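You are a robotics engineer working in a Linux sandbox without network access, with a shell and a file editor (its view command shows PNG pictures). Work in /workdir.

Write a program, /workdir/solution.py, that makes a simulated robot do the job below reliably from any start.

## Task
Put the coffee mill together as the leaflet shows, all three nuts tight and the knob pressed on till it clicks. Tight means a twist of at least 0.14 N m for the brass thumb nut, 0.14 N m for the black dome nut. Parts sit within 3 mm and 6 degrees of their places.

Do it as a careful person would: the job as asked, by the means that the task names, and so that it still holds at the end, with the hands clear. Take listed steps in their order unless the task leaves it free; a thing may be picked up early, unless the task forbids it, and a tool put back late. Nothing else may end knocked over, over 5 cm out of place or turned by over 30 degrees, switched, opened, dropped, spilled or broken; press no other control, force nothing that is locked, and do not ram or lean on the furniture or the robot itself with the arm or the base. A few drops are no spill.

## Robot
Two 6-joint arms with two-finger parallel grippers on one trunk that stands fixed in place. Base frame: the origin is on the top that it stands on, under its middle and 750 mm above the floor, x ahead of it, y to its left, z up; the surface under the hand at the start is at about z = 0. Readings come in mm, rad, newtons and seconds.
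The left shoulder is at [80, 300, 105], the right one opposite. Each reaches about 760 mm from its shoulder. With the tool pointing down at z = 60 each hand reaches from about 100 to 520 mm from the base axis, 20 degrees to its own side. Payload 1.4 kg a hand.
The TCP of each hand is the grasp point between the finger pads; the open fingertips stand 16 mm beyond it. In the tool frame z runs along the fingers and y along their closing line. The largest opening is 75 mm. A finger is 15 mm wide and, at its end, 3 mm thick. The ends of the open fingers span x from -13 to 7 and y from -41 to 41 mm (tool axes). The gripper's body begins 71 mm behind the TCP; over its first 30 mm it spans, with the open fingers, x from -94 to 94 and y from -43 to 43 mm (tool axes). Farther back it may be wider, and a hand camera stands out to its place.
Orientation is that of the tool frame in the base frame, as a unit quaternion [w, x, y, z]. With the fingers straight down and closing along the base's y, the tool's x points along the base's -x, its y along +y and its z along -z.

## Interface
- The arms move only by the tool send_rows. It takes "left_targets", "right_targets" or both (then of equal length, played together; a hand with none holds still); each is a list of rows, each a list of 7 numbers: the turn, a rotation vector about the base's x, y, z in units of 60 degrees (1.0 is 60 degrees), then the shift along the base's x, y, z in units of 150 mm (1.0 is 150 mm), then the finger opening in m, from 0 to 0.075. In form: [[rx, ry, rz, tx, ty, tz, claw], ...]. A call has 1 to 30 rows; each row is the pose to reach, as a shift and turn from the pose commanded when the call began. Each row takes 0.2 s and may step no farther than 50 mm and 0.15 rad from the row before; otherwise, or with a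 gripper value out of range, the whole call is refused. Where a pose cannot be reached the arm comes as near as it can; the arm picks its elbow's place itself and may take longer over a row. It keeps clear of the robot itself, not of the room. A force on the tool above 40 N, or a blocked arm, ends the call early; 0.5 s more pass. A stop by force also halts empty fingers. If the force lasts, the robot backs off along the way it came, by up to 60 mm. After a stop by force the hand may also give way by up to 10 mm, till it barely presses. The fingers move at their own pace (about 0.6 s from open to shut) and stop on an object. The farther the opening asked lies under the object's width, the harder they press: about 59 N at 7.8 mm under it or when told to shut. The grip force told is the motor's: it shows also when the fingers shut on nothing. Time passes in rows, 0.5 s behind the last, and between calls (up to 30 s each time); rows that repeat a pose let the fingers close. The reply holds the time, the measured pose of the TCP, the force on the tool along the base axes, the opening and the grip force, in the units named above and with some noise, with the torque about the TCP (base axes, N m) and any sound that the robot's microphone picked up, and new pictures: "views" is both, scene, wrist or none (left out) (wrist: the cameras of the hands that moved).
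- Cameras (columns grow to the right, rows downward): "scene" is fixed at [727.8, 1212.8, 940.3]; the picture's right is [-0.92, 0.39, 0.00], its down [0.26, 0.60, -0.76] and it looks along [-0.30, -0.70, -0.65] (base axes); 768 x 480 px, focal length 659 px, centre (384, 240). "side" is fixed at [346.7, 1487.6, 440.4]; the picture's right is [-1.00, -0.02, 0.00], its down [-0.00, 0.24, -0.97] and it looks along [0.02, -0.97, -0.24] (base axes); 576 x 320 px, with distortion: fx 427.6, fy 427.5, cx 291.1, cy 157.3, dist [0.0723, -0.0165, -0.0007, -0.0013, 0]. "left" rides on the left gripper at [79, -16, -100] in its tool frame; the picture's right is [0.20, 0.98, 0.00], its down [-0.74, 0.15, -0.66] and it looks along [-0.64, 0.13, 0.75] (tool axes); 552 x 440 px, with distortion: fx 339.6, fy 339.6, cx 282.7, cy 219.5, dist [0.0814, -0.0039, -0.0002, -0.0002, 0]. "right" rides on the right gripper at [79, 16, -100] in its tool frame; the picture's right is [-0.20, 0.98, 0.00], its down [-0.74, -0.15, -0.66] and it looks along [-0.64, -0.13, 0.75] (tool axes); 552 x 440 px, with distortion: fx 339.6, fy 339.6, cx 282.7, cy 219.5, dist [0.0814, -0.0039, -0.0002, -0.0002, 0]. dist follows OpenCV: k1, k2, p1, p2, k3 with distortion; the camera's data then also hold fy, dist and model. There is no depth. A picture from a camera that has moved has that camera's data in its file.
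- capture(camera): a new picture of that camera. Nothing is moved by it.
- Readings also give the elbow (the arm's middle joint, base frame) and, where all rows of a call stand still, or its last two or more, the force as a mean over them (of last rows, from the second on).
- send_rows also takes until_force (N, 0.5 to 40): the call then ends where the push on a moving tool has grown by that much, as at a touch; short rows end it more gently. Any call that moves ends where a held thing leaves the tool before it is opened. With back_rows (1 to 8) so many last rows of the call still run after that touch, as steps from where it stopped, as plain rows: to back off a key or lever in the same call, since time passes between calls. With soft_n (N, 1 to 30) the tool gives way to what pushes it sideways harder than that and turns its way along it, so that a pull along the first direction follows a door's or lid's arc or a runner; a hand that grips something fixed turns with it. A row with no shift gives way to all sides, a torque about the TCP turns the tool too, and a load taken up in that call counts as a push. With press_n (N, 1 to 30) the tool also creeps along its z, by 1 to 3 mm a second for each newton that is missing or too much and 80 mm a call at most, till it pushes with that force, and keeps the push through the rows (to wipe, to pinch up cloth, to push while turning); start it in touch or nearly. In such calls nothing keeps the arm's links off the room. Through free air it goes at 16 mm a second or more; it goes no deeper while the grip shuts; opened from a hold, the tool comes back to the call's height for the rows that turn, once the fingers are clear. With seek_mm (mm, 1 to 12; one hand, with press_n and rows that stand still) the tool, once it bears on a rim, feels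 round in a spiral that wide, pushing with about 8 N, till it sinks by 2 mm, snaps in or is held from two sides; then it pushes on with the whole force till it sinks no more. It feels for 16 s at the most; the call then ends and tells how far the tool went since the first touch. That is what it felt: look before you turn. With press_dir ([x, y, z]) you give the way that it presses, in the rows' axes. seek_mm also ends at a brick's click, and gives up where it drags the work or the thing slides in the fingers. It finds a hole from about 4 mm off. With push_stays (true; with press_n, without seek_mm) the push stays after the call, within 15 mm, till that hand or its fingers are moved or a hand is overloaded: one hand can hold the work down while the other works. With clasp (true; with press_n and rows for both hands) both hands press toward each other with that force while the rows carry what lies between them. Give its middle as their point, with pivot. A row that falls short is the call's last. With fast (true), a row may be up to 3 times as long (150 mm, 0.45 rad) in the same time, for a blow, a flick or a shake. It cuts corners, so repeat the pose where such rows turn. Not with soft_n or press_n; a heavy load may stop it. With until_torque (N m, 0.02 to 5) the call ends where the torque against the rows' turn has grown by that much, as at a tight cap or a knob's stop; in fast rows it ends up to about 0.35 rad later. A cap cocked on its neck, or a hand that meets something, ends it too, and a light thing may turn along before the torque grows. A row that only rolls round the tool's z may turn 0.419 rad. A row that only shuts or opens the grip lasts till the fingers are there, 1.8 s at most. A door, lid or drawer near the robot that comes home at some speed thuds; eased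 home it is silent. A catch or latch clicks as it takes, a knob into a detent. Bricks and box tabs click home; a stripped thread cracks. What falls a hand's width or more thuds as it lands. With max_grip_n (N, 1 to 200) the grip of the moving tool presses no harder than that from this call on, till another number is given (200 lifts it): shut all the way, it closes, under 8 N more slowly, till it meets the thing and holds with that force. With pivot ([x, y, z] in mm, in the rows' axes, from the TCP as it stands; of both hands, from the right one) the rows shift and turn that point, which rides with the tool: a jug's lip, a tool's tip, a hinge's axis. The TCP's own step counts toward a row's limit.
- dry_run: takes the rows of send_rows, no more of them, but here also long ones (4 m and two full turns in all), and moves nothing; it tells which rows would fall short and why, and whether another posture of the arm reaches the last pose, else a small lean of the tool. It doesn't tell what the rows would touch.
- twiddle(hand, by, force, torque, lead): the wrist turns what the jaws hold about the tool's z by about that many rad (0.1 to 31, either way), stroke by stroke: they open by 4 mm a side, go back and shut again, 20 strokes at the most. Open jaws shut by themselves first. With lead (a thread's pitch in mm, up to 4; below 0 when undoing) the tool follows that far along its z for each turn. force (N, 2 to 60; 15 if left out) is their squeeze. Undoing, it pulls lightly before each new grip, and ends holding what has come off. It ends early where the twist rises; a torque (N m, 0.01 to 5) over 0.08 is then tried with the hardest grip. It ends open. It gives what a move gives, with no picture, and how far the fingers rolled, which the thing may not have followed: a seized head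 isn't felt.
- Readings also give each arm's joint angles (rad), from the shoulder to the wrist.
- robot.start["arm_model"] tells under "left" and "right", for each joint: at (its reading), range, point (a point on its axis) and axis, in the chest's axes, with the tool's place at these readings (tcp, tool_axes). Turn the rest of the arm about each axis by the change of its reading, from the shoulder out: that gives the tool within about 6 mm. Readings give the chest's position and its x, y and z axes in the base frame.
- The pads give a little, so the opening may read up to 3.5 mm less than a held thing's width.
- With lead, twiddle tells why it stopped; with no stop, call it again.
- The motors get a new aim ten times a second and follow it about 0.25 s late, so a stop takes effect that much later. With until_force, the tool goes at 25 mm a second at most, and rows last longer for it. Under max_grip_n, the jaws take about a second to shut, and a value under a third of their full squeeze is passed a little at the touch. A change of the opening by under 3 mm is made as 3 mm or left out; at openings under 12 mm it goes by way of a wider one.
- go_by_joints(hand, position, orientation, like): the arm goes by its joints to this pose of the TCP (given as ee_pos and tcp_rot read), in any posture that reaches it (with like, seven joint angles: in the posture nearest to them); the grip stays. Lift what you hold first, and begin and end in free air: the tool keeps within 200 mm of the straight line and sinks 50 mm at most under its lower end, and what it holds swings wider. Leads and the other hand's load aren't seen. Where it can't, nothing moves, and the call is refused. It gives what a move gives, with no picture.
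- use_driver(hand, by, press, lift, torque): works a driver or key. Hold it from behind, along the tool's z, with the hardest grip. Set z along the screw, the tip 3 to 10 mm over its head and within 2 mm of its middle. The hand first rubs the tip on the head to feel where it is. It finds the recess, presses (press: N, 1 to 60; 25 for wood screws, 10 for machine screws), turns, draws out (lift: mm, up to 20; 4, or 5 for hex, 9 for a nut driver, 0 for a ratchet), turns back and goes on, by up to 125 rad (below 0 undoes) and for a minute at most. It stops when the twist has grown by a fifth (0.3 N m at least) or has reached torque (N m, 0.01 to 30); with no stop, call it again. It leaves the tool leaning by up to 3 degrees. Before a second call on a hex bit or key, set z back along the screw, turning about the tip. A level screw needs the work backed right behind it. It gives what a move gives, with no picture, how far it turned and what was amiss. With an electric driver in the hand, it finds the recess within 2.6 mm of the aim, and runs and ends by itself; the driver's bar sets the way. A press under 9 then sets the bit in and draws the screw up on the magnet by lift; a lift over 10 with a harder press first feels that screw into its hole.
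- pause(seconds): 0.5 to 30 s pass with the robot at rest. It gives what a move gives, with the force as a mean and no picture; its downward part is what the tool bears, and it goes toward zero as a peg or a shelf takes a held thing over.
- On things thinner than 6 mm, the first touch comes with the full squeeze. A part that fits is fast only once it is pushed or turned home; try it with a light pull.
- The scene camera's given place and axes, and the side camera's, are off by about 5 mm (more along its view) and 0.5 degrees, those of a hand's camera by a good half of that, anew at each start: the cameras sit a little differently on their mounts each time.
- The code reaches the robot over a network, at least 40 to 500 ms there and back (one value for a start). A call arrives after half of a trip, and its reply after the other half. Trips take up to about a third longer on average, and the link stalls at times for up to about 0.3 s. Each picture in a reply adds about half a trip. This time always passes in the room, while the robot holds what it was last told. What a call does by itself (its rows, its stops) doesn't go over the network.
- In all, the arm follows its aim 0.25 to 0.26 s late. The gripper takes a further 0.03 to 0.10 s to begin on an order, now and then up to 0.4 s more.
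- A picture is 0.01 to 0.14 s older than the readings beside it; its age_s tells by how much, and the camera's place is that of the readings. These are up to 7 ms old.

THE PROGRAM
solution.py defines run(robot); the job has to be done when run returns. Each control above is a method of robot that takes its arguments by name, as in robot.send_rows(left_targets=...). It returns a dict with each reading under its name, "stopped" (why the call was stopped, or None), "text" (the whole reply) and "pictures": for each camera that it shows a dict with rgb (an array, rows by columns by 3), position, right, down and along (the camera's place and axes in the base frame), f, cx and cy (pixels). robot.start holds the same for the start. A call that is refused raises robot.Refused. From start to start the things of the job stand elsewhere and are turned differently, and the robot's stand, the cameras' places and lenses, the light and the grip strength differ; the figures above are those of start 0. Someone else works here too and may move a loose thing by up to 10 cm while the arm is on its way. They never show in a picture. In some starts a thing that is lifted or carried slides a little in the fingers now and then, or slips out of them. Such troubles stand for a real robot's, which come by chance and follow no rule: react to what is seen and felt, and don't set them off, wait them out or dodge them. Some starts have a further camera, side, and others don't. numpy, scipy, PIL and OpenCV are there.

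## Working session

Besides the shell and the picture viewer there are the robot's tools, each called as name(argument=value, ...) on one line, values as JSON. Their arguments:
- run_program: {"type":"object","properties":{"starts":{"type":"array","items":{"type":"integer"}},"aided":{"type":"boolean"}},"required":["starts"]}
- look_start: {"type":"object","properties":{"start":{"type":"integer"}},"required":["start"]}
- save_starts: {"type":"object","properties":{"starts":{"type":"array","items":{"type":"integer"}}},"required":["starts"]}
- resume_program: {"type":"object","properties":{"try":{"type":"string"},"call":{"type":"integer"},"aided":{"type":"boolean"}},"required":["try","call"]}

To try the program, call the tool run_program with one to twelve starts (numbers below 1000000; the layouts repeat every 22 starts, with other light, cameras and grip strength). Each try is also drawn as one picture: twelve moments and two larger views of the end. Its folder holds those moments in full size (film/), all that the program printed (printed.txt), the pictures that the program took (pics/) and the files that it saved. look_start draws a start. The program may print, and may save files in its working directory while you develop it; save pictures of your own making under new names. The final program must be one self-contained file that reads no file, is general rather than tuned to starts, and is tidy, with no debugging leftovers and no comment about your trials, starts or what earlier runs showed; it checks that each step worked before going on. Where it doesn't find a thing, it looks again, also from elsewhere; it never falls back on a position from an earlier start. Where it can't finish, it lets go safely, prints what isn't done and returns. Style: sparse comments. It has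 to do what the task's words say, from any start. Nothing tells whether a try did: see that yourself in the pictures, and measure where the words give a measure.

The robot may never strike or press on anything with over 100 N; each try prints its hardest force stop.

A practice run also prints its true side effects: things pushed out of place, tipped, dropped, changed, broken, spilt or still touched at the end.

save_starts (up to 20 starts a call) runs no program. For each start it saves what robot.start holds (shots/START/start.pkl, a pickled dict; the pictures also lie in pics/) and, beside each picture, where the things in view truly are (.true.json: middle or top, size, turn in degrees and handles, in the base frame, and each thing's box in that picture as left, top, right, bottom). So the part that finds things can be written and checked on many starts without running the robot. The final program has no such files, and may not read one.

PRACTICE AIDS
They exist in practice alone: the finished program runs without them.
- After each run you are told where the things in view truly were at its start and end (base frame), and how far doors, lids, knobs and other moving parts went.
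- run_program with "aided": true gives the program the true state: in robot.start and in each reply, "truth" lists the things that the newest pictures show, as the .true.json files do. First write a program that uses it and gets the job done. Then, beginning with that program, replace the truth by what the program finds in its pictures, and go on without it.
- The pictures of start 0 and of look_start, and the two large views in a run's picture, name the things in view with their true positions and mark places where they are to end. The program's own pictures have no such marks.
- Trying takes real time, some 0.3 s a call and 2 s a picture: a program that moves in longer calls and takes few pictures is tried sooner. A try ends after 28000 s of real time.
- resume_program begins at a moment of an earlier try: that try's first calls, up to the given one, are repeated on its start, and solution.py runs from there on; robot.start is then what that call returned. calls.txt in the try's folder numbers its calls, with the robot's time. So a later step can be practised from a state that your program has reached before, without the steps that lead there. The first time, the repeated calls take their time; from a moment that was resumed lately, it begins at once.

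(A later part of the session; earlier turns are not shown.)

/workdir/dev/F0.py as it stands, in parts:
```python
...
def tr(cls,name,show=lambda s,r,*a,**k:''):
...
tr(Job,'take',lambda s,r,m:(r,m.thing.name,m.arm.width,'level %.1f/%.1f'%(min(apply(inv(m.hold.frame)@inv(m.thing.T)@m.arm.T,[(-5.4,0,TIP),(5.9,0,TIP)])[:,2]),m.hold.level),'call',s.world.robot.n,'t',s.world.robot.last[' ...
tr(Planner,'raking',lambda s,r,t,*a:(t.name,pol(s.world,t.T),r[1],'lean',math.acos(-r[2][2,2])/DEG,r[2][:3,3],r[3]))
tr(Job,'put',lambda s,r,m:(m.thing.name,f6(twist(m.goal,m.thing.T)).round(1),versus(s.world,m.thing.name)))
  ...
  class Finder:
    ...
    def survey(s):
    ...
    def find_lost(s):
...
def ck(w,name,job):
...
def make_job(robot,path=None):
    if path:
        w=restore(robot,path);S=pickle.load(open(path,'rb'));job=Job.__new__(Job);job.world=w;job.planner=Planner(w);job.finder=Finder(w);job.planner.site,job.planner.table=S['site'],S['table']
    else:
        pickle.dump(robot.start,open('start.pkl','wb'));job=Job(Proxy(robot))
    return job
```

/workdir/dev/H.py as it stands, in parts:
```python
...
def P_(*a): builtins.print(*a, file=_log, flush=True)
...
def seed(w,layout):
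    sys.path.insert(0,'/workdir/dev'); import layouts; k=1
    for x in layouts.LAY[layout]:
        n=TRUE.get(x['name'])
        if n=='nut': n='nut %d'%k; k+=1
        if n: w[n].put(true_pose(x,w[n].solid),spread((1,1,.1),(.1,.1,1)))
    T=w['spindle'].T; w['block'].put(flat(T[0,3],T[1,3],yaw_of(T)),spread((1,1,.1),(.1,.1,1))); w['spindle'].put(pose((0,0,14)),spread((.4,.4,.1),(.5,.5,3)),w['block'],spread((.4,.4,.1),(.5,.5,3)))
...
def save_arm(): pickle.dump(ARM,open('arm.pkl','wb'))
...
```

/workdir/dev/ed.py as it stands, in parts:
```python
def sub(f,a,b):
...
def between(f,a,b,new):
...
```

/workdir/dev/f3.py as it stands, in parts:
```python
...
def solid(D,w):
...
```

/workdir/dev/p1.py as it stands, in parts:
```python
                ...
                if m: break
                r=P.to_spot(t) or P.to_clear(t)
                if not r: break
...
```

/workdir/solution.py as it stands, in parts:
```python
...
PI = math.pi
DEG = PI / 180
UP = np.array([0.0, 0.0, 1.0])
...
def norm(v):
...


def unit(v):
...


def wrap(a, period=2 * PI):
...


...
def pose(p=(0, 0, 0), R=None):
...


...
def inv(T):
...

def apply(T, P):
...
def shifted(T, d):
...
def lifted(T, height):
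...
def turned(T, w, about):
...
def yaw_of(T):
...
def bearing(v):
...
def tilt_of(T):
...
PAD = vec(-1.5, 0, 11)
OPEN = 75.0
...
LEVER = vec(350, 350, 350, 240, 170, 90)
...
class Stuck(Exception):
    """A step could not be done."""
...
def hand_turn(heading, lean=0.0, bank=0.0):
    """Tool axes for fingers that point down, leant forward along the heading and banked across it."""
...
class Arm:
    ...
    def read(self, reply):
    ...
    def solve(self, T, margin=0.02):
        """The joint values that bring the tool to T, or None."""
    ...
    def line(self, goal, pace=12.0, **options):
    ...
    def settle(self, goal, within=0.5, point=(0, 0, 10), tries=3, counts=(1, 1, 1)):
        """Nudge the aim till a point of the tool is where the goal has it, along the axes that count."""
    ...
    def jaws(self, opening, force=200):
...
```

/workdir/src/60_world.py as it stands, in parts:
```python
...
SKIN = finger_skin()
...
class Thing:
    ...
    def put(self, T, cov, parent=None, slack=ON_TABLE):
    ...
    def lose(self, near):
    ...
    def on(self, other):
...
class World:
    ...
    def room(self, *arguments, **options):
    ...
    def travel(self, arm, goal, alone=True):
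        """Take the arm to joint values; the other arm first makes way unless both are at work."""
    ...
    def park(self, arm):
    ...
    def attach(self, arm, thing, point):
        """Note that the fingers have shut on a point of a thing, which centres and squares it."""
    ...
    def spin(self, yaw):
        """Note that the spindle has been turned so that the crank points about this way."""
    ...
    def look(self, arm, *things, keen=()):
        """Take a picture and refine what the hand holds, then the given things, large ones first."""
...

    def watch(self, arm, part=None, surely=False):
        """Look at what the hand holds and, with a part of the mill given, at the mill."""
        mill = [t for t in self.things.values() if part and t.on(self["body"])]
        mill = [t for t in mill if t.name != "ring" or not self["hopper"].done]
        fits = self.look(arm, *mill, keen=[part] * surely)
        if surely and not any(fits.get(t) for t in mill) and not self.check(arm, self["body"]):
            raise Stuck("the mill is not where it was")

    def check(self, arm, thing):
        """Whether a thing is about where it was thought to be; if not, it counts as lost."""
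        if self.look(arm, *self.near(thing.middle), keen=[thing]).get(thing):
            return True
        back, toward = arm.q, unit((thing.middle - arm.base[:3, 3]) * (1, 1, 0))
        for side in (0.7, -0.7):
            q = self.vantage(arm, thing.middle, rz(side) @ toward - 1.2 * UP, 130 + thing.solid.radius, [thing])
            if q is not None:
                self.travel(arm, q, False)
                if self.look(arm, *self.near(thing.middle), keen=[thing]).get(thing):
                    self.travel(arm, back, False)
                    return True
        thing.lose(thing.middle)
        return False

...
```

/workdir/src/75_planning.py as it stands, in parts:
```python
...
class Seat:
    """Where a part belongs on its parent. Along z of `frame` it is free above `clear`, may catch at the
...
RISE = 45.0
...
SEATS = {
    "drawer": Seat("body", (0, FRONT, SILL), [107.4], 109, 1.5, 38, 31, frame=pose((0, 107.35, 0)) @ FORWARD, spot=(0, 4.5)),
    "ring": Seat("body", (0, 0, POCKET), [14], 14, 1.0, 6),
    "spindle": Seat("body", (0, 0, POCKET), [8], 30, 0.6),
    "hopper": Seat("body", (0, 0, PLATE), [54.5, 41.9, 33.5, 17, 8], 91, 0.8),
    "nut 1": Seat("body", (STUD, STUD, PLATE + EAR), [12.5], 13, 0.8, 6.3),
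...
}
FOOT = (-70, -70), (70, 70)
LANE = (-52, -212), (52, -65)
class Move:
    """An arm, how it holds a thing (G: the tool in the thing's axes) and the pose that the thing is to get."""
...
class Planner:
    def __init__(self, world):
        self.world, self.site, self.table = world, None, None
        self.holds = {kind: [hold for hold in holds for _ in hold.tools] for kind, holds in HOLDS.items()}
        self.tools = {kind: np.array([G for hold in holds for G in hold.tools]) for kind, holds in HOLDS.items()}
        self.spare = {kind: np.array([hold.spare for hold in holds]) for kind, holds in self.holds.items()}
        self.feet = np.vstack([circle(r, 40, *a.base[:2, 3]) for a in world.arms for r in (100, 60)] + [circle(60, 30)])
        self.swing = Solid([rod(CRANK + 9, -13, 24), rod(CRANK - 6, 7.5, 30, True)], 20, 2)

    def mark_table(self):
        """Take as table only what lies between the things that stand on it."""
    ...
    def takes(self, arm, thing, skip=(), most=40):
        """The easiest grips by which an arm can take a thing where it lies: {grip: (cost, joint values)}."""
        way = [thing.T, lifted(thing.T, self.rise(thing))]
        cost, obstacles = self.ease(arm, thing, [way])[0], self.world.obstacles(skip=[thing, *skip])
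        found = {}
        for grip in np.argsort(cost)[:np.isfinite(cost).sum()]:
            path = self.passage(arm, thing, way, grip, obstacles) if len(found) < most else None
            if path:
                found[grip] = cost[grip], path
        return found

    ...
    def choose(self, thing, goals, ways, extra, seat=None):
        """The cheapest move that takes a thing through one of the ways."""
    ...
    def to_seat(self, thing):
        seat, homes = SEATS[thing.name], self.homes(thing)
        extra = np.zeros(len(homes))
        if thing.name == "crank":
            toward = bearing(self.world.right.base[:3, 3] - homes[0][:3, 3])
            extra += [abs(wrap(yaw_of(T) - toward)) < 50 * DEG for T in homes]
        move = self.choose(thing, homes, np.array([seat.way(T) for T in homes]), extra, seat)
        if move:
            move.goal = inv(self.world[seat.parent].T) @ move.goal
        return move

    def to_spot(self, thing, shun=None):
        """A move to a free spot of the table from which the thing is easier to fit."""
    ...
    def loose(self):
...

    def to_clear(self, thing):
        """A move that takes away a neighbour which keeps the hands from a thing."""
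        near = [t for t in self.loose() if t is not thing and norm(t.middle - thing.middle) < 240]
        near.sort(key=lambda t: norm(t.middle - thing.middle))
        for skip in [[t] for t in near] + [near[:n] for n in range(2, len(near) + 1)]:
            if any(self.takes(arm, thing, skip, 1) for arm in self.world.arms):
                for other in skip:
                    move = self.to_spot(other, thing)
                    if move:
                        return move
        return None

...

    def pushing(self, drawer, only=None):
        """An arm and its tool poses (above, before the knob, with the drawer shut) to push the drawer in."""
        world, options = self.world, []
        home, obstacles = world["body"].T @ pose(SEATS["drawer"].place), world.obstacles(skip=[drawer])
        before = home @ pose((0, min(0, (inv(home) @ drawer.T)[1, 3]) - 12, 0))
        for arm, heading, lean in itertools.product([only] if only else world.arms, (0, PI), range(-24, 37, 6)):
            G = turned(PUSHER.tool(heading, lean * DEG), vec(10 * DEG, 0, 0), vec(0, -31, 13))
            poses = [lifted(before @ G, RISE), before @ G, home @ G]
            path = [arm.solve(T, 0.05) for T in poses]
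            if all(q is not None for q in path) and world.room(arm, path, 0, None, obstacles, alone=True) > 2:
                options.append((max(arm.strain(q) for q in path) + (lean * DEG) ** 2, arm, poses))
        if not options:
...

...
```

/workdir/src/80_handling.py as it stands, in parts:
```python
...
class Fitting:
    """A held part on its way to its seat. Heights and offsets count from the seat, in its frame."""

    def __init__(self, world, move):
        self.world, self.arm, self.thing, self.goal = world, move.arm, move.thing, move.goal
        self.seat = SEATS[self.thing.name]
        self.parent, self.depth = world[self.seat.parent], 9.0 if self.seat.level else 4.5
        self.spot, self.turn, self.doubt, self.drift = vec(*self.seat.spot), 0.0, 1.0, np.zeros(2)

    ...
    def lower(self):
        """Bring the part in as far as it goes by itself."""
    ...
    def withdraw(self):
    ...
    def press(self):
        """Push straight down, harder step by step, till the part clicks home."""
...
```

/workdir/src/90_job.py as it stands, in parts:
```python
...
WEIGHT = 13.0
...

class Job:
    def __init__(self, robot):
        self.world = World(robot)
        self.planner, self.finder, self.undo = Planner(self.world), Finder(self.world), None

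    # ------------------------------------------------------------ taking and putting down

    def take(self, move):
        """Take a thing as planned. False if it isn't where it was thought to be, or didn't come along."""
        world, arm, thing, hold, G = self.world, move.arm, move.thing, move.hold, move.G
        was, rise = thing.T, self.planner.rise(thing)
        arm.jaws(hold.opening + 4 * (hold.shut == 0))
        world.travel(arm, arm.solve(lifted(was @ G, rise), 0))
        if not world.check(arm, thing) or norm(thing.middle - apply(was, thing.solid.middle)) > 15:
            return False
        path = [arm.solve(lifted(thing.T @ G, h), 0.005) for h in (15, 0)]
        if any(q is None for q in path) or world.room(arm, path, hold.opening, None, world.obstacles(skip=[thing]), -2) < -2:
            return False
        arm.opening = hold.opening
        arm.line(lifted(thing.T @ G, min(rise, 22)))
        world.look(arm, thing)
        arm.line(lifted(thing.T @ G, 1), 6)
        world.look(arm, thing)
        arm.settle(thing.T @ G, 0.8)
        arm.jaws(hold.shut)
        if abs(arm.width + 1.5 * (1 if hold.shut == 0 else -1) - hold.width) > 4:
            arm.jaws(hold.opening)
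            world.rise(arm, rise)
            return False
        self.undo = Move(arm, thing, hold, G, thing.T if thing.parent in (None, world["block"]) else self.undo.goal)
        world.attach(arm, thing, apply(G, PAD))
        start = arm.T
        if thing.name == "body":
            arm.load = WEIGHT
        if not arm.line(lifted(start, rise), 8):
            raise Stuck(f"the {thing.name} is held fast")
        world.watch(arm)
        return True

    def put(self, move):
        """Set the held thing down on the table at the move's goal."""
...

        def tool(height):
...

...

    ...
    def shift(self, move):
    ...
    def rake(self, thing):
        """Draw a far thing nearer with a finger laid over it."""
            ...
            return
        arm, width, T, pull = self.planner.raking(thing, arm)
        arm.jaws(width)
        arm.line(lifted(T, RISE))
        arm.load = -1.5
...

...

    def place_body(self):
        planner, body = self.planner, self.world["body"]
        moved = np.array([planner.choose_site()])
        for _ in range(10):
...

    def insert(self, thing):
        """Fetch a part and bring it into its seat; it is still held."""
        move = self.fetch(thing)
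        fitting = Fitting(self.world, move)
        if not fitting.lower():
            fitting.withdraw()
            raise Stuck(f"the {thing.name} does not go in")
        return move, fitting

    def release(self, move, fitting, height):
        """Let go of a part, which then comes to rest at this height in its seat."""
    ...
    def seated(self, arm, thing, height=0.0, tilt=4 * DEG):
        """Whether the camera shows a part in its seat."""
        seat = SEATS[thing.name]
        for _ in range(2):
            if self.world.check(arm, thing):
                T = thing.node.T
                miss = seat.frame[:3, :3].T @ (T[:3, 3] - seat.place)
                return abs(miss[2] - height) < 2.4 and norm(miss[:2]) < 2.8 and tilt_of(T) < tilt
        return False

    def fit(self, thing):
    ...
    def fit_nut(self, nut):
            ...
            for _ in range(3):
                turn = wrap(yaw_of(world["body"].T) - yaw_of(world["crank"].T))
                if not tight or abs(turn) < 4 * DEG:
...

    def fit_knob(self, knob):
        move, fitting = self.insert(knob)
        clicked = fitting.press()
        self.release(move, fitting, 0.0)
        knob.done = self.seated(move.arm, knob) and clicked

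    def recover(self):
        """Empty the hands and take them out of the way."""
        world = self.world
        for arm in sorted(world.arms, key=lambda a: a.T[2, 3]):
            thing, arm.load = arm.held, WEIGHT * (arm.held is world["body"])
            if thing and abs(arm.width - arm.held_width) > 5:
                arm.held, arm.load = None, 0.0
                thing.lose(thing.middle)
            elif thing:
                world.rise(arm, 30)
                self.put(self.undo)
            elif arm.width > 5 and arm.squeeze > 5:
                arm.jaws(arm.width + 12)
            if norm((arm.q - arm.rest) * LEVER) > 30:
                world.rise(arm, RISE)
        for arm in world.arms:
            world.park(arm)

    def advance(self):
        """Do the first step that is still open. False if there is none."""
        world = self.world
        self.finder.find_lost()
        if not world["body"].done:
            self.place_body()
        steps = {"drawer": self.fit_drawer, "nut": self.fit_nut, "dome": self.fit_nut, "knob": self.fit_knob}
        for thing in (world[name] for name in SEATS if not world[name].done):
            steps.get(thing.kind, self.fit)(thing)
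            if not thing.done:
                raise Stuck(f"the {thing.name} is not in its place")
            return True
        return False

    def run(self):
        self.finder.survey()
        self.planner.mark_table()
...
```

```bash
cd /workdir; cat > /tmp/e1.py <<'E'
import sys;sys.path.insert(0,'/workdir/dev')
from ed import *
J='src/90_job.py'
between(J,'class Job:','    def put(self, move):','''class Job:
    def __init__(self, robot):
        self.world = World(robot)
        self.planner, self.finder, self.undo = Planner(self.world), Finder(self.world), {}

    # ------------------------------------------------------------ taking and putting down

    def grasp(self, move):
        """Shut the fingers on a thing as planned. False if it isn't where it was thought to be."""
        world, arm, thing, hold, G = self.world, move.arm, move.thing, move.hold, move.G
        was, rise = thing.T, self.planner.rise(thing)
        arm.jaws(hold.opening + 4 * (hold.shut == 0))
        world.travel(arm, arm.solve(lifted(was @ G, rise), 0))
        if not world.check(arm, thing) or norm(thing.middle - apply(was, thing.solid.middle)) > 15:
            return False
        path, others = [arm.solve(lifted(thing.T @ G, h), 0.005) for h in (15, 0)], world.obstacles(skip=[thing])
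        if any(q is None for q in path) or world.room(arm, path, hold.opening, None, others, -2) < -2:
            return False
        arm.opening = hold.opening
        arm.line(lifted(thing.T @ G, min(rise, 22)))
        world.look(arm, thing)
        arm.line(lifted(thing.T @ G, 1), 6)
        world.look(arm, thing)
        arm.settle(thing.T @ G, 0.8)
        arm.jaws(hold.shut)
        if abs(arm.width + 1.5 * (1 if hold.shut == 0 else -1) - hold.width) < 4:
            return True
        self.planner.whim += 0.5
        arm.jaws(hold.opening)
        world.rise(arm, rise)
        return False

    def take(self, move):
        world, arm, thing, rise = self.world, move.arm, move.thing, self.planner.rise(move.thing)
        if not self.grasp(move):
            return False
        origin = self.undo[thing].goal if thing.on(world["body"]) and thing in self.undo else thing.T
        self.undo[thing] = Move(arm, thing, move.hold, move.G, thing.T if thing.name == "body" else origin)
        world.attach(arm, thing, apply(move.G, PAD))
        start, arm.load = arm.T, WEIGHT * (thing.name == "body")
        if not arm.line(lifted(start, rise), 8):
            raise Stuck(f"the {thing.name} is held fast")
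        world.watch(arm)
        return True

''')
sub(J,'''        if move:
            self.shift(move)
        else:
            self.rake(thing)
''','''        if not move and self.planner.raking(thing):
            self.rake(thing)
            return
        move = move or self.planner.to_clear(thing, self.planner.raking)
        if not move:
            raise Stuck(f"the {thing.name} is out of reach")
        self.shift(move)
''')
sub(J,'''        arm, width, T, pull = self.planner.raking(thing, arm)
        arm.jaws(width)
''','''        arm, width, T, pull = self.planner.raking(thing) or (arm, width, T, pull)
        arm.jaws(width)
''')
sub(J,'''        fitting = Fitting(self.world, move)
        if not fitting.lower():
            fitting.withdraw()
            raise Stuck(f"the {thing.name} does not go in")
        return move, fitting
''','''        for _ in range(2):
            fitting = Fitting(self.world, move)
            if fitting.lower():
                return move, fitting
            fitting.withdraw()
        raise Stuck(f"the {thing.name} does not go in")
''')
between(J,'    def fit_knob(self, knob):','LOOSE =','''    def fit_knob(self, knob):
        move, fitting = self.insert(knob)
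        clicked = fitting.press()
        self.release(move, fitting, 0.0)
        knob.done = self.seated(move.arm, knob) and clicked

    def crank_error(self):
        return wrap(yaw_of(self.world["body"].T) - yaw_of(self.world["crank"].T))

    def point_crank(self):
        """Lead the crank round by its knob, toward where the leaflet has it."""
        world, knob = self.world, self.world["knob"]
        turn, axis = np.clip(self.crank_error(), -30 * DEG, 30 * DEG), world["spindle"].T[:3, 3]
        way = [shifted(knob.T, apply(turned(np.eye(4), UP * a, axis), knob.middle) - knob.middle)
               for a in np.linspace(0, turn, 4)[1:]]
        move = self.planner.choose(knob, way[-1:], np.array([[way[-1], lifted(way[-1], 28)]]), np.zeros(1))
        if not move or not self.grasp(move):
            raise Stuck("the crank could not be turned")
        arm, G = move.arm, inv(knob.T) @ move.arm.T
        for T in way:
            arm.line(T @ G, 6)
        arm.settle(way[-1] @ G, 1.0, counts=(1, 1, 0))
        arm.jaws(move.hold.opening)
        world.spin(bearing(apply(arm.T @ inv(G), knob.solid.middle) - axis))
        world.rise(arm, 28)
        world.check(arm, world["crank"])

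    # ------------------------------------------------------------ the whole

    def put_back(self, move):
        if move.thing.name == "spindle" and tilt_of(move.goal) < 20 * DEG:
            move = Move(move.arm, move.thing, move.hold, move.G, inv(self.world["block"].T) @ move.goal)
            fitting = Fitting(self.world, move, STAND)
            fitting.lower()
            self.release(move, fitting, 0.0)
        else:
            self.put(move)

    def recover(self):
        """Empty the hands and take them out of the way."""
        world = self.world
        for arm in sorted(world.arms, key=lambda a: a.T[2, 3]):
            thing, arm.load = arm.held, WEIGHT * (arm.held is world["body"])
            if thing and abs(arm.width - arm.held_width) > 5:
                arm.held, arm.load = None, 0.0
                thing.lose(thing.middle)
            elif thing:
                world.rise(arm, 30)
                self.put_back(self.undo[thing])
            elif arm.width > 5 and arm.squeeze > 5:
                arm.jaws(arm.width + 12)
            if norm((arm.q - arm.rest) * LEVER) > 30:
                world.rise(arm, RISE)
        for arm in world.arms:
            world.park(arm)

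    def advance(self):
        """Do the first step that is still open. False if there is none."""
        world = self.world
        self.finder.find_lost()
        thing = next((world[name] for name in ("body", *SEATS) if not world[name].done), None)
        if thing:
            steps = {"body": self.place_body, "drawer": self.fit_drawer, "nut": self.fit_nut, "dome": self.fit_nut,
                     "knob": self.fit_knob}
            steps.get(thing.kind, self.fit)(thing)
            if not thing.done:
                raise Stuck(f"the {thing.name} is not in its place")
        elif abs(self.crank_error()) > 3 * DEG:
            self.point_crank()
        else:
            return False
        return True

    def attempt(self, action):
        """Whether an action went through."""
        try:
            action()
            return True
        except (Stuck, self.world.robot.Refused) as trouble:
            print(trouble)
            return False

    def work(self):
        if self.planner.table is None:
            self.finder.survey()
            self.planner.mark_table()
        for _ in range(len(SEATS) + 8):
            if not self.advance():
                return
            self.troubles, self.planner.whim = 0, 0.0

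    def run(self):
        for _ in range(16):
            if self.attempt(self.work) or self.troubles > 3:
                break
            self.troubles += 1
            self.planner.whim += 0.5
            self.attempt(self.recover)
        for _ in range(3):
            if self.attempt(self.recover):
                break
        missing = [name for name in SEATS if not self.world[name].done]
        print("Not in place: " + ", ".join(missing) if missing else "The mill is put together.")


''')
sub(J,"Finder(self.world), {}\n","Finder(self.world), {}\n        self.troubles = 0\n")
sub(J,'''    def place_body(self):
        planner, body = self.planner, self.world["body"]
''','''    def place_body(self, body):
        planner = self.planner
''')
sub(J,'turn = wrap(yaw_of(world["body"].T) - yaw_of(world["crank"].T))','turn = self.crank_error()')
P='src/75_planning.py'
sub(P,'FOOT = (-70, -70), (70, 70)','STAND = Seat("block", (0, 0, 14), [8], 10, 0.6)\nFOOT = (-70, -70), (70, 70)')
sub(P,'self.world, self.site, self.table = world, None, None','self.world, self.site, self.table, self.whim = world, None, None, 0.0')
sub(P,'''        found = {}
        for grip in np.argsort''','''        cost, found = cost + self.whim * self.world.rng.random(len(cost)), {}
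        for grip in np.argsort''')
between(P,'    def to_clear(self, thing):','    def pushing(','''    def can_take(self, thing, skip):
        return any(self.takes(arm, thing, skip, 1) for arm in self.world.arms)

    def to_clear(self, thing, possible=None):
        """A move that takes away a neighbour which keeps the hands from a thing."""
        near = [t for t in self.loose() if t is not thing and norm(t.middle - thing.middle) < 320]
        near.sort(key=lambda t: norm(t.middle - thing.middle))
        for skip in [[t] for t in near] + [near[:n] for n in range(2, len(near) + 1)]:
            if (possible or self.can_take)(thing, skip):
                for other in skip:
                    move = self.to_spot(other, thing)
                    if move:
                        return move
        return None

    def raking(self, thing, skip=()):
        """An arm, its opening, a tool pose that lays a finger over a far thing and the pull that brings it in."""
        world, options = self.world, []
        arm = min(world.arms, key=lambda a: norm(thing.middle - a.base[:3, 3]))
        reach = (thing.middle - arm.base[:3, 3]) * (1, 1, 0)
        out, obstacles = unit(reach), world.obstacles(skip=[thing, *skip])
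        size = ((apply(thing.T, thing.solid.hull) - thing.middle) @ out).max()
        for beyond, lean, side, width in itertools.product((24, 16, 8, 0, -8), range(44, 84, 3), (1, -1), (0, OPEN)):
            R = hand_turn(bearing(out), lean * DEG, side * PI / 2)
            finger = (SKIN + (0, width / 2, 0)) * (1, -np.sign(R[2, 1]), 1) @ R.T
            T = pose(thing.middle + out * (size + beyond) - finger[:8].mean(0), R)
            T[2, 3] = -finger[:, 2].min()
            options.append((lean - 0.7 * beyond + width / 20 + 3 * (side != arm.side), width, T, size + beyond))
        for _, width, T, lap in sorted(options, key=lambda o: o[0]) if norm(reach) > 520 else ():
            for pull in (110, 75, 45) if arm.solve(lifted(T, RISE), 0.01) is not None else ():
                way = [lifted(T, RISE)] + [shifted(T, -out * d) for d in np.linspace(0, lap + pull, 6)]
                path = [arm.solve(P, 0.01) for P in way]
                if all(q is not None for q in path) and world.room(arm, path, width, None, [], -2, True) > 0:
                    if world.room(arm, path, width, None, obstacles, -20, True) > 12:
                        return arm, width, T, -out * (lap + pull)
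        return None

''')
H='src/80_handling.py'
sub(H,'''    def __init__(self, world, move):
        self.world, self.arm, self.thing, self.goal = world, move.arm, move.thing, move.goal
        self.seat = SEATS[self.thing.name]
''','''    def __init__(self, world, move, seat=None):
        self.world, self.arm, self.thing, self.goal = world, move.arm, move.thing, move.goal
        self.seat = seat or SEATS[self.thing.name]
''')
W='src/60_world.py'
between(W,'    def watch(self, arm','    def check(','''    def watch(self, arm, part=None, surely=False):
        """Look at what the hand holds and, with a part given, at all that is joined to that."""
        root = part
        while root and isinstance(root.parent, Thing):
            root = root.parent
        joined = [t for t in self.things.values() if t.on(root) and not (t.name == "ring" and self["hopper"].done)]
        fits = self.look(arm, *joined, keen=[part] * surely)
        if surely and not any(fits.get(t) for t in joined) and not self.check(arm, root):
            raise Stuck(f"the {root.name} is not where it was")

''')
F='dev/F0.py'
sub(F,"job.planner.site,job.planner.table=S['site'],S['table']","job.planner.site,job.planner.table=S['site'],S['table'];job.undo={};job.troubles=0")
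sub(F,"tr(Planner,'raking',lambda s,r,t,*a:(","tr(Planner,'raking',lambda s,r,t,*a:r and (")
E
python /tmp/e1.py
cat > dev/x10.py <<'E'
advance0=Job.advance
def advance(s):
    w=s.world
    if not w['body'].done and not hasattr(s,'ck0'): s.ck0=1;ck(w,'survey',s)
    n=next((n for n in ('body',*SEATS) if not w[n].done),'end');r=advance0(s);ck(w,n,s);return r
Job.advance=advance
def attempt(s,action):
    import traceback
    try: action();return True
    except (Stuck,s.world.robot.Refused) as e:
        P_('!! TROUBLE',repr(e),'call',s.world.robot.n,' '.join(f.name for f in traceback.extract_tb(e.__traceback__) if f.name not in('g','attempt')));print(e);return False
Job.attempt=attempt
def run(robot):
    job=make_job(robot,globals().get('RESUME'))
    try: job.run()
    finally: save_arm()
    P_('crank error',job.crank_error()/DEG);print('t',job.world.robot.last['time_s'])
E
python dev/build.py dev/H.py dev/F0.py dev/x10.py; python -m pyflakes solution.py 2>/dev/null | head; python -c "import ast;ast.parse(open('/workdir/solution.py').read())"; sed -i 's/P.to_spot(t) or P.to_clear(t)/P.to_spot(t) or P.to_clear(t)/' dev/p1.py; cd dev; OMP_NUM_THREADS=1 python p1.py 9 10
```

```text
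9 site 360/-50/57>360/-50/119 t8 dr:l18 ri:l11 sp:l18 ho:l29 FAIL nut 1 (l157) nu:l24 (l187) li:l24 wh:l24 cr:l18 do:l36 (l142) kn:l29 t19
10 site 376/-30/-130> t8 [l crank>469/-63/135] dr:l6 ri:r24 sp:l18 ho:l36 nu:l18 (l172) [l nut 2>465/14/90] nu:l11 (l135) li:l24 wh:r36 cr:l24 do:r36 (l135) kn:l29 t20
```

run_program(starts=[220,222,228,229,230,232,233,236], aided=true)

```text
start 220: the program crashed; ended at 1720 s after 789 calls; force stops 1, the hardest at 40 N; side effects: none; picture: runs/028_start220/film.png
truly, at the start (base frame, mm): coffee mill body middle [452.0, 196.0, 47.0], turned -42.0 degrees; grounds drawer middle [291.0, 322.0, 21.0], turned -68.0 degrees; ring burr middle [15.0, 135.0, 11.0], turned 83.0 degrees; burr spindle middle [188.0, 161.0, 63.0], turned -154.0 degrees; copper hopper middle [549.0, 561.0, 23.0], turned 9.0 degrees; hopper lid middle [96.0, -66.0, 7.0], turned -33.0 degrees; grind wheel middle [256.0, -2.0, 5.0], turned 45.0 degrees; steel crank middle [309.0, 98.0, 12.0], turned 171.0 degrees; brass thumb nut middle [690.0, 477.0, 8.0], turned -57.0 degrees; brass thumb nut middle [535.0, 265.0, 8.0], turned 50.0 degrees; black dome nut middle [209.0, 67.0, 10.0], turned 104.0 degrees; crank knob middle [470.0, 364.0, 13.0], turned 75.0 degrees; spindle block middle [188.0, 161.0, 7.0], turned -154.0 degrees; leaflet middle [609.0, 32.0, 133.0], turned -130.0 degrees
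truly, at the end (base frame, mm): coffee mill body middle [314.0, 196.0, 47.0], turned -58.0 degrees; grounds drawer middle [289.0, 181.0, 31.0], turned -58.0 degrees; ring burr middle [313.0, 194.0, 73.0], turned -59.0 degrees; burr spindle middle [313.0, 195.0, 111.0], turned 129.0 degrees; copper hopper middle [312.0, 195.0, 99.0], turned -58.0 degrees; hopper lid middle [313.0, 196.0, 129.0], turned 38.0 degrees; grind wheel middle [313.0, 196.0, 141.0], turned 68.0 degrees; steel crank middle [337.0, 229.0, 158.0], turned 54.0 degrees; brass thumb nut middle [383.0, 179.0, 89.0], turned -117.0 degrees; brass thumb nut middle [243.0, 212.0, 89.0], turned 52.0 degrees; black dome nut middle [313.0, 196.0, 164.0], turned -124.0 degrees; crank knob middle [363.0, 264.0, 174.0], turned 0.0 degrees; spindle block middle [186.0, 162.0, 7.0], turned -154.0 degrees; leaflet middle [609.0, 32.0, 133.0], turned -130.0 degrees
the ring slipped out of the fingers
the wheel slipped out of the fingers
the dome cannot be turned
the knob is not in its place
the knob is not in its place
the knob cannot be brought to its place
the knob slipped out of the fingers
the knob slipped out of the fingers
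Traceback (most recent call last):
  File "solution.py", line 2473, in run
    try: job.run()
         ~~~~~~~^^
  File "solution.py", line 2278, in run
    if self.attempt(self.work) or self.troubles > 3:
       ~~~~~~~~~~~~^^^^^^^^^^^
  File "solution.py", line 2467, in attempt
    try: action();return True
         ~~~~~~^^
  File "solution.py", line 2272, in work
    if not self.advance():
           ~~~~~~~~~~~~^^
  File "solution.py", line 2463, in advance
    n=next((n for n in ('body',*SEATS) if not w[n].done),'end');r=advance0(s);ck(w,n,s);return r
                                                                  ~~~~~~~~^^^
  File "solution.py", line 2244, in advance
    self.finder.find_lost()
    ~~~~~~~~~~~~~~~~~~~~~^^
  File "solution.py", line 2445, in find_lost
    if t.name=='knob': s.turn(t,vec(*c[0]['centre']))
                       ~~~~~~^^^^^^^^^^^^^^^^^^^^^^^^
  File "solution.py", line 2435, in turn
    sc,T=max(best,key=lambda b:b[0]);t.lay(T,2);w.sight(pic,a,t);P_('knob',sc,bearing(T[:3,2])/DEG,[x['yaw'] for x in w.robot.truth if x['name']=='crank knob'])
         ~~~^^^^^^^^^^^^^^^^^^^^^^^^
ValueError: max() iterable argument is empty

start 222: the program ran to its end; ended at 1658 s after 933 calls; force stops 2, the hardest at 40 N; side effects: none; picture: runs/028_start222/film.png
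truly, at the start (base frame, mm): coffee mill body middle [387.0, 228.0, 47.0], turned -42.0 degrees; grounds drawer middle [258.0, 473.0, 21.0], turned -17.0 degrees; ring burr middle [96.0, 101.0, 11.0], turned -137.0 degrees; burr spindle middle [240.0, 168.0, 63.0], turned -126.0 degrees; copper hopper middle [669.0, 577.0, 23.0], turned 126.0 degrees; hopper lid middle [173.0, -49.0, 7.0], turned 123.0 degrees; grind wheel middle [-3.0, 228.0, 5.0], turned -61.0 degrees; steel crank middle [116.0, 407.0, 12.0], turned 155.0 degrees; brass thumb nut middle [480.0, 448.0, 8.0], turned -71.0 degrees; brass thumb nut middle [701.0, 433.0, 8.0], turned -168.0 degrees; black dome nut middle [313.0, 142.0, 10.0], turned -20.0 degrees; crank knob middle [508.0, 295.0, 13.0], turned 133.0 degrees; leaflet middle [598.0, 88.0, 133.0], turned -128.0 degrees; spindle block middle [240.0, 168.0, 7.0], turned -126.0 degrees
truly, at the end (base frame, mm): coffee mill body middle [408.0, 216.0, 47.0], turned -135.0 degrees; grounds drawer middle [389.0, 237.0, 31.0], turned -135.0 degrees; ring burr middle [407.0, 217.0, 73.0], turned -134.0 degrees; burr spindle middle [406.0, 217.0, 111.0], turned -48.0 degrees; copper hopper middle [407.0, 217.0, 99.0], turned 45.0 degrees; hopper lid middle [406.0, 217.0, 129.0], turned -179.0 degrees; grind wheel middle [406.0, 217.0, 141.0], turned 6.0 degrees; steel crank middle [383.0, 182.0, 158.0], turned -123.0 degrees; brass thumb nut middle [407.0, 145.0, 89.0], turned -141.0 degrees; brass thumb nut middle [407.0, 289.0, 89.0], turned 172.0 degrees; black dome nut middle [405.0, 216.0, 164.0], turned -58.0 degrees; crank knob middle [359.0, 145.0, 173.0], turned 138.0 degrees
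the drawer slipped out of the fingers
the wheel slipped out of the fingers
the knob is not in its place
the knob is not in its place
the knob is not in its place
the knob is not in its place
the knob is not in its place
Not in place: knob
t 1658.2

start 228: the program crashed; ended at 1861 s after 1098 calls; force stops 0; side effects: none; picture: runs/028_start228/film.png
truly, at the start (base frame, mm): coffee mill body middle [216.0, 375.0, 47.0], turned 149.0 degrees; grounds drawer middle [398.0, 208.0, 21.0], turned -157.0 degrees; ring burr middle [70.0, 98.0, 11.0], turned 117.0 degrees; burr spindle middle [152.0, 168.0, 63.0], turned -129.0 degrees; copper hopper middle [535.0, 612.0, 23.0], turned 119.0 degrees; hopper lid middle [16.0, -121.0, 7.0], turned -40.0 degrees; grind wheel middle [101.0, 24.0, 5.0], turned -16.0 degrees; steel crank middle [264.0, -48.0, 12.0], turned 177.0 degrees; brass thumb nut middle [701.0, 292.0, 8.0], turned 179.0 degrees; brass thumb nut middle [554.0, 421.0, 8.0], turned 96.0 degrees; black dome nut middle [148.0, -16.0, 10.0], turned -89.0 degrees; crank knob middle [448.0, 416.0, 13.0], turned -93.0 degrees; spindle block middle [152.0, 168.0, 7.0], turned -129.0 degrees; leaflet middle [530.0, -30.0, 133.0], turned -131.0 degrees; ring shelf middle [-92.0, -361.0, 6.0], turned -135.0 degrees
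truly, at the end (base frame, mm): coffee mill body middle [191.0, 35.0, 47.0], turned -180.0 degrees; grounds drawer middle [191.0, 65.0, 31.0], turned -179.0 degrees; ring burr middle [192.0, 37.0, 73.0], turned -180.0 degrees; burr spindle middle [191.0, 37.0, 119.0], turned -165.0 degrees; copper hopper middle [191.0, 37.0, 99.0], turned 0.0 degrees; hopper lid middle [190.0, 36.0, 129.0], turned -2.0 degrees; grind wheel middle [190.0, 35.0, 141.0], turned -29.0 degrees; steel crank middle [153.0, 14.0, 163.0], turned -150.0 degrees; brass thumb nut middle [140.0, -15.0, 89.0], turned 120.0 degrees; brass thumb nut middle [242.0, 87.0, 89.0], turned 50.0 degrees; black dome nut middle [188.0, 34.0, 172.0], turned 93.0 degrees; crank knob middle [114.0, -9.0, 176.0], turned 49.0 degrees; spindle block middle [151.0, 169.0, 7.0], turned -129.0 degrees; ring shelf middle [-104.0, -200.0, 6.0], turned -135.0 degrees; leaflet middle [530.0, -30.0, 133.0], turned -131.0 degrees
the left hand cannot reach
the left hand cannot reach
the nut 1 slipped out of the fingers
the dome cannot be turned
the dome cannot be turned
the dome cannot be turned
the knob could not be taken
the knob is not in its place
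the knob cannot be brought to its place
the knob slipped out of the fingers
the knob slipped out of the fingers
Traceback (most recent call last):
  File "solution.py", line 2473, in run
    try: job.run()
         ~~~~~~~^^
  File "solution.py", line 2278, in run
    if self.attempt(self.work) or self.troubles > 3:
       ~~~~~~~~~~~~^^^^^^^^^^^
  File "solution.py", line 2467, in attempt
    try: action();return True
         ~~~~~~^^
  File "solution.py", line 2272, in work
    if not self.advance():
           ~~~~~~~~~~~~^^
  File "solution.py", line 2463, in advance
    n=next((n for n in ('body',*SEATS) if not w[n].done),'end');r=advance0(s);ck(w,n,s);return r
                                                                  ~~~~~~~~^^^
  File "solution.py", line 2244, in advance
    self.finder.find_lost()
    ~~~~~~~~~~~~~~~~~~~~~^^
  File "solution.py", line 2445, in find_lost
    if t.name=='knob': s.turn(t,vec(*c[0]['centre']))
                       ~~~~~~^^^^^^^^^^^^^^^^^^^^^^^^
  File "solution.py", line 2435, in turn
    sc,T=max(best,key=lambda b:b[0]);t.lay(T,2);w.sight(pic,a,t);P_('knob',sc,bearing(T[:3,2])/DEG,[x['yaw'] for x in w.robot.truth if x['name']=='crank knob'])
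         ~~~^^^^^^^^^^^^^^^^^^^^^^^^
ValueError: max() iterable argument is empty

start 229: the program ran to its end; ended at 518 s after 252 calls; force stops 1, the hardest at 40 N; side effects: none; picture: runs/028_start229/film.png
truly, at the start (base frame, mm): coffee mill body middle [290.0, 23.0, 47.0], turned 57.0 degrees; grounds drawer middle [405.0, 376.0, 21.0], turned -166.0 degrees; ring burr middle [230.0, 186.0, 11.0], turned -118.0 degrees; burr spindle middle [165.0, 109.0, 63.0], turned -138.0 degrees; copper hopper middle [520.0, 554.0, 23.0], turned 97.0 degrees; hopper lid middle [123.0, -113.0, 7.0], turned -47.0 degrees; grind wheel middle [378.0, 223.0, 5.0], turned 121.0 degrees; steel crank middle [88.0, 153.0, 12.0], turned -128.0 degrees; brass thumb nut middle [775.0, 386.0, 8.0], turned -32.0 degrees; brass thumb nut middle [606.0, 255.0, 8.0], turned 168.0 degrees; black dome nut middle [103.0, 7.0, 10.0], turned -29.0 degrees; crank knob middle [580.0, 354.0, 13.0], turned -41.0 degrees; spindle block middle [165.0, 109.0, 7.0], turned -138.0 degrees; leaflet middle [554.0, -21.0, 133.0], turned -131.0 degrees
truly, at the end (base frame, mm): coffee mill body middle [349.0, 46.0, 47.0], turned 115.0 degrees; grounds drawer middle [410.0, 75.0, 31.0], turned 115.0 degrees; ring burr middle [350.0, 46.0, 73.0], turned -65.0 degrees; burr spindle middle [493.0, 180.0, 42.0], turned -142.0 degrees; copper hopper middle [516.0, 149.0, 37.0], turned -150.0 degrees; hopper lid middle [123.0, -113.0, 7.0], turned -47.0 degrees; grind wheel middle [378.0, 223.0, 5.0], turned 121.0 degrees; steel crank middle [88.0, 153.0, 12.0], turned -128.0 degrees; brass thumb nut middle [608.0, 346.0, 8.0], turned -26.0 degrees; brass thumb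 nut middle [606.0, 255.0, 8.0], turned 168.0 degrees; black dome nut middle [103.0, 7.0, 10.0], turned -29.0 degrees; crank knob middle [278.0, 238.0, 20.0], turned 60.0 degrees
the body is not where it was
there is no room to build the mill
there is no room to build the mill
there is no room to build the mill
there is no room to build the mill
Not in place: nut 1, nut 2, lid, wheel, crank, dome, knob
t 517.6

start 230: the program ran to its end; ended at 1636 s after 774 calls; force stops 0; side effects: none; picture: runs/028_start230/film.png
truly, at the start (base frame, mm): coffee mill body middle [387.0, 111.0, 47.0], turned -130.0 degrees; grounds drawer middle [319.0, 387.0, 21.0], turned -17.0 degrees; ring burr middle [285.0, 17.0, 11.0], turned 50.0 degrees; burr spindle middle [151.0, 80.0, 63.0], turned -120.0 degrees; copper hopper middle [485.0, 572.0, 23.0], turned -174.0 degrees; hopper lid middle [112.0, -145.0, 7.0], turned 75.0 degrees; grind wheel middle [92.0, -5.0, 5.0], turned 137.0 degrees; steel crank middle [280.0, 209.0, 12.0], turned -131.0 degrees; brass thumb nut middle [511.0, 424.0, 8.0], turned 83.0 degrees; brass thumb nut middle [708.0, 454.0, 8.0], turned 92.0 degrees; black dome nut middle [-77.0, -48.0, 10.0], turned 24.0 degrees; crank knob middle [511.0, 248.0, 13.0], turned 113.0 degrees; spindle block middle [151.0, 80.0, 7.0], turned -120.0 degrees; leaflet middle [558.0, -34.0, 133.0], turned -132.0 degrees; ring shelf middle [-92.0, -361.0, 6.0], turned -135.0 degrees; ring shelf middle [-104.0, -200.0, 6.0], turned -135.0 degrees
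truly, at the end (base frame, mm): coffee mill body middle [388.0, 111.0, 47.0], turned -130.0 degrees; grounds drawer middle [367.0, 129.0, 31.0], turned -130.0 degrees; ring burr middle [387.0, 111.0, 73.0], turned 50.0 degrees; burr spindle middle [387.0, 110.0, 111.0], turned 59.0 degrees; copper hopper middle [388.0, 111.0, 99.0], turned -129.0 degrees; hopper lid middle [388.0, 111.0, 129.0], turned 119.0 degrees; grind wheel middle [388.0, 110.0, 141.0], turned -94.0 degrees; steel crank middle [376.0, 70.0, 158.0], turned -106.0 degrees; brass thumb nut middle [394.0, 39.0, 89.0], turned 14.0 degrees; brass thumb nut middle [380.0, 183.0, 89.0], turned 27.0 degrees; black dome nut middle [387.0, 110.0, 164.0], turned -50.0 degrees; crank knob middle [515.0, 250.0, 13.0], turned 52.0 degrees
the spindle cannot be brought to its place
the left hand cannot reach
the left hand cannot reach
the left hand cannot reach
the left hand cannot reach
the right arm is held up
the right arm is held up
the right arm is held up
the dome cannot be turned
the dome cannot be turned
Not in place: dome, knob
t 1636.1

start 232: the program ran to its end; ended at 1261 s after 758 calls; force stops 0; side effects: none; picture: runs/028_start232/film.png
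truly, at the start (base frame, mm): coffee mill body middle [245.0, 439.0, 47.0], turned -119.0 degrees; grounds drawer middle [271.0, 737.0, 21.0], turned -67.0 degrees; ring burr middle [348.0, 287.0, 11.0], turned 57.0 degrees; burr spindle middle [249.0, 263.0, 63.0], turned -120.0 degrees; copper hopper middle [64.0, 713.0, 23.0], turned 178.0 degrees; hopper lid middle [327.0, 47.0, 7.0], turned 90.0 degrees; grind wheel middle [226.0, -32.0, 5.0], turned 38.0 degrees; brass thumb nut middle [297.0, 628.0, 8.0], turned 61.0 degrees; brass thumb nut middle [185.0, 866.0, 8.0], turned 13.0 degrees; black dome nut middle [100.0, 430.0, 10.0], turned -42.0 degrees; crank knob middle [307.0, 918.0, 13.0], turned 110.0 degrees; leaflet middle [534.0, 280.0, 133.0], turned -81.0 degrees; ring shelf middle [341.0, -270.0, 6.0], turned -90.0 degrees; wooden pillar middle [228.0, -280.0, 60.0], turned -90.0 degrees; wooden pillar middle [228.0, -330.0, 60.0], turned -90.0 degrees; spindle block middle [249.0, 263.0, 7.0], turned -120.0 degrees
truly, at the end (base frame, mm): coffee mill body middle [142.0, -26.0, 51.0], turned 75.0 degrees; grounds drawer middle [295.0, 761.0, 21.0], turned -83.0 degrees; ring burr middle [348.0, 287.0, 11.0], turned 57.0 degrees; burr spindle middle [249.0, 263.0, 63.0], turned -120.0 degrees; copper hopper middle [64.0, 713.0, 23.0], turned 178.0 degrees; hopper lid middle [327.0, 47.0, 7.0], turned 90.0 degrees; grind wheel middle [240.0, -185.0, 17.0], turned 16.0 degrees; brass thumb nut middle [297.0, 628.0, 8.0], turned 61.0 degrees; brass thumb nut middle [185.0, 866.0, 8.0], turned 13.0 degrees; black dome nut middle [100.0, 430.0, 10.0], turned -42.0 degrees; crank knob middle [307.0, 918.0, 13.0], turned 110.0 degrees; wooden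 pillar middle [228.0, -380.0, 60.0], turned -90.0 degrees; valve needle middle [202.0, -428.0, 62.0], turned -90.0 degrees; wooden pillar middle [228.0, -330.0, 60.0], turned -90.0 degrees; wooden pillar middle [176.0, -380.0, 60.0], turned -90.0 degrees; wooden pillar middle [176.0, -330.0, 60.0], turned -90.0 degrees
the drawer does not go in
the drawer slipped out of the fingers
the drawer does not go in
the drawer does not go in
the drawer does not go in
Not in place: drawer, ring, spindle, hopper, nut 1, nut 2, lid, wheel, crank, dome, knob
t 1260.6

start 233: the program ran to its end; ended at 940 s after 590 calls; force stops 0; side effects: none; picture: runs/028_start233/film.png
truly, at the start (base frame, mm): coffee mill body middle [359.0, 165.0, 47.0], turned 138.0 degrees; grounds drawer middle [451.0, 418.0, 21.0], turned -135.0 degrees; ring burr middle [271.0, 394.0, 11.0], turned -57.0 degrees; burr spindle middle [174.0, 114.0, 63.0], turned -126.0 degrees; copper hopper middle [728.0, 454.0, 23.0], turned 95.0 degrees; hopper lid middle [111.0, -146.0, 7.0], turned 147.0 degrees; grind wheel middle [52.0, 167.0, 5.0], turned 155.0 degrees; steel crank middle [285.0, 305.0, 12.0], turned -123.0 degrees; brass thumb nut middle [550.0, 283.0, 8.0], turned -158.0 degrees; brass thumb nut middle [411.0, 314.0, 8.0], turned 56.0 degrees; black dome nut middle [134.0, -21.0, 10.0], turned -20.0 degrees; crank knob middle [347.0, 482.0, 13.0], turned -150.0 degrees; leaflet middle [530.0, 9.0, 133.0], turned -138.0 degrees; spindle block middle [174.0, 114.0, 7.0], turned -126.0 degrees
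truly, at the end (base frame, mm): coffee mill body middle [351.0, 134.0, 47.0], turned 135.0 degrees; grounds drawer middle [372.0, 154.0, 31.0], turned 135.0 degrees; burr spindle middle [352.0, 135.0, 111.0], turned -136.0 degrees; copper hopper middle [353.0, 135.0, 99.0], turned -45.0 degrees; hopper lid middle [352.0, 134.0, 129.0], turned -138.0 degrees; grind wheel middle [52.0, 167.0, 5.0], turned 155.0 degrees; steel crank middle [285.0, 305.0, 12.0], turned -123.0 degrees; brass thumb nut middle [280.0, 135.0, 89.0], turned 163.0 degrees; brass thumb nut middle [424.0, 135.0, 89.0], turned 20.0 degrees; black dome nut middle [134.0, -21.0, 10.0], turned -20.0 degrees; crank knob middle [347.0, 482.0, 13.0], turned -150.0 degrees
the left hand cannot reach
the left hand cannot reach
the hopper slipped out of the fingers
the left arm is held up
the left arm is held up
the left arm is held up
the left arm is held up
the left arm is held up
Not in place: wheel, crank, dome, knob
t 940.5

start 236: the program ran to its end; ended at 1390 s after 696 calls; force stops 0; side effects: mill knob is still touched; picture: runs/028_start236/film.png
truly, at the start (base frame, mm): coffee mill body middle [381.0, 154.0, 47.0], turned 3.0 degrees; grounds drawer middle [208.0, 355.0, 21.0], turned 70.0 degrees; ring burr middle [151.0, -32.0, 11.0], turned 94.0 degrees; burr spindle middle [161.0, 174.0, 63.0], turned -146.0 degrees; copper hopper middle [450.0, 548.0, 23.0], turned -180.0 degrees; hopper lid middle [107.0, -145.0, 7.0], turned 38.0 degrees; grind wheel middle [24.0, 139.0, 5.0], turned 6.0 degrees; steel crank middle [216.0, 56.0, 12.0], turned -63.0 degrees; brass thumb nut middle [414.0, 302.0, 8.0], turned -122.0 degrees; brass thumb nut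 middle [668.0, 327.0, 8.0], turned -3.0 degrees; black dome nut middle [99.0, 53.0, 10.0], turned 51.0 degrees; crank knob middle [369.0, 369.0, 13.0], turned -130.0 degrees; spindle block middle [161.0, 174.0, 7.0], turned -146.0 degrees; leaflet middle [499.0, -77.0, 133.0], turned -132.0 degrees; ring shelf middle [-92.0, -361.0, 6.0], turned -135.0 degrees
truly, at the end (base frame, mm): coffee mill body middle [377.0, 173.0, 47.0], turned -15.0 degrees; grounds drawer middle [369.0, 146.0, 31.0], turned -16.0 degrees; ring burr middle [376.0, 172.0, 73.0], turned 165.0 degrees; burr spindle middle [376.0, 174.0, 138.0], turned -161.0 degrees; copper hopper middle [376.0, 172.0, 99.0], turned 164.0 degrees; hopper lid middle [376.0, 173.0, 129.0], turned 108.0 degrees; grind wheel middle [375.0, 174.0, 141.0], turned 53.0 degrees; steel crank middle [397.0, 145.0, 189.0], turned -56.0 degrees; brass thumb nut middle [439.0, 207.0, 89.0], turned -144.0 degrees; brass thumb nut middle [314.0, 136.0, 89.0], turned -44.0 degrees; black dome nut middle [374.0, 179.0, 191.0], turned -87.0 degrees; crank knob middle [422.0, 110.0, 210.0], turned 33.0 degrees; leaflet middle [499.0, -77.0, 133.0], turned -132.0 degrees; spindle block middle [160.0, 175.0, 7.0], turned -146.0 degrees
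the knob is not in its place
the knob is not in its place
the knob is not in its place
the knob is not in its place
the knob cannot be brought to its place
the left hand cannot reach
the left hand cannot reach
the left hand cannot reach
Not in place: knob
t 1389.9
```

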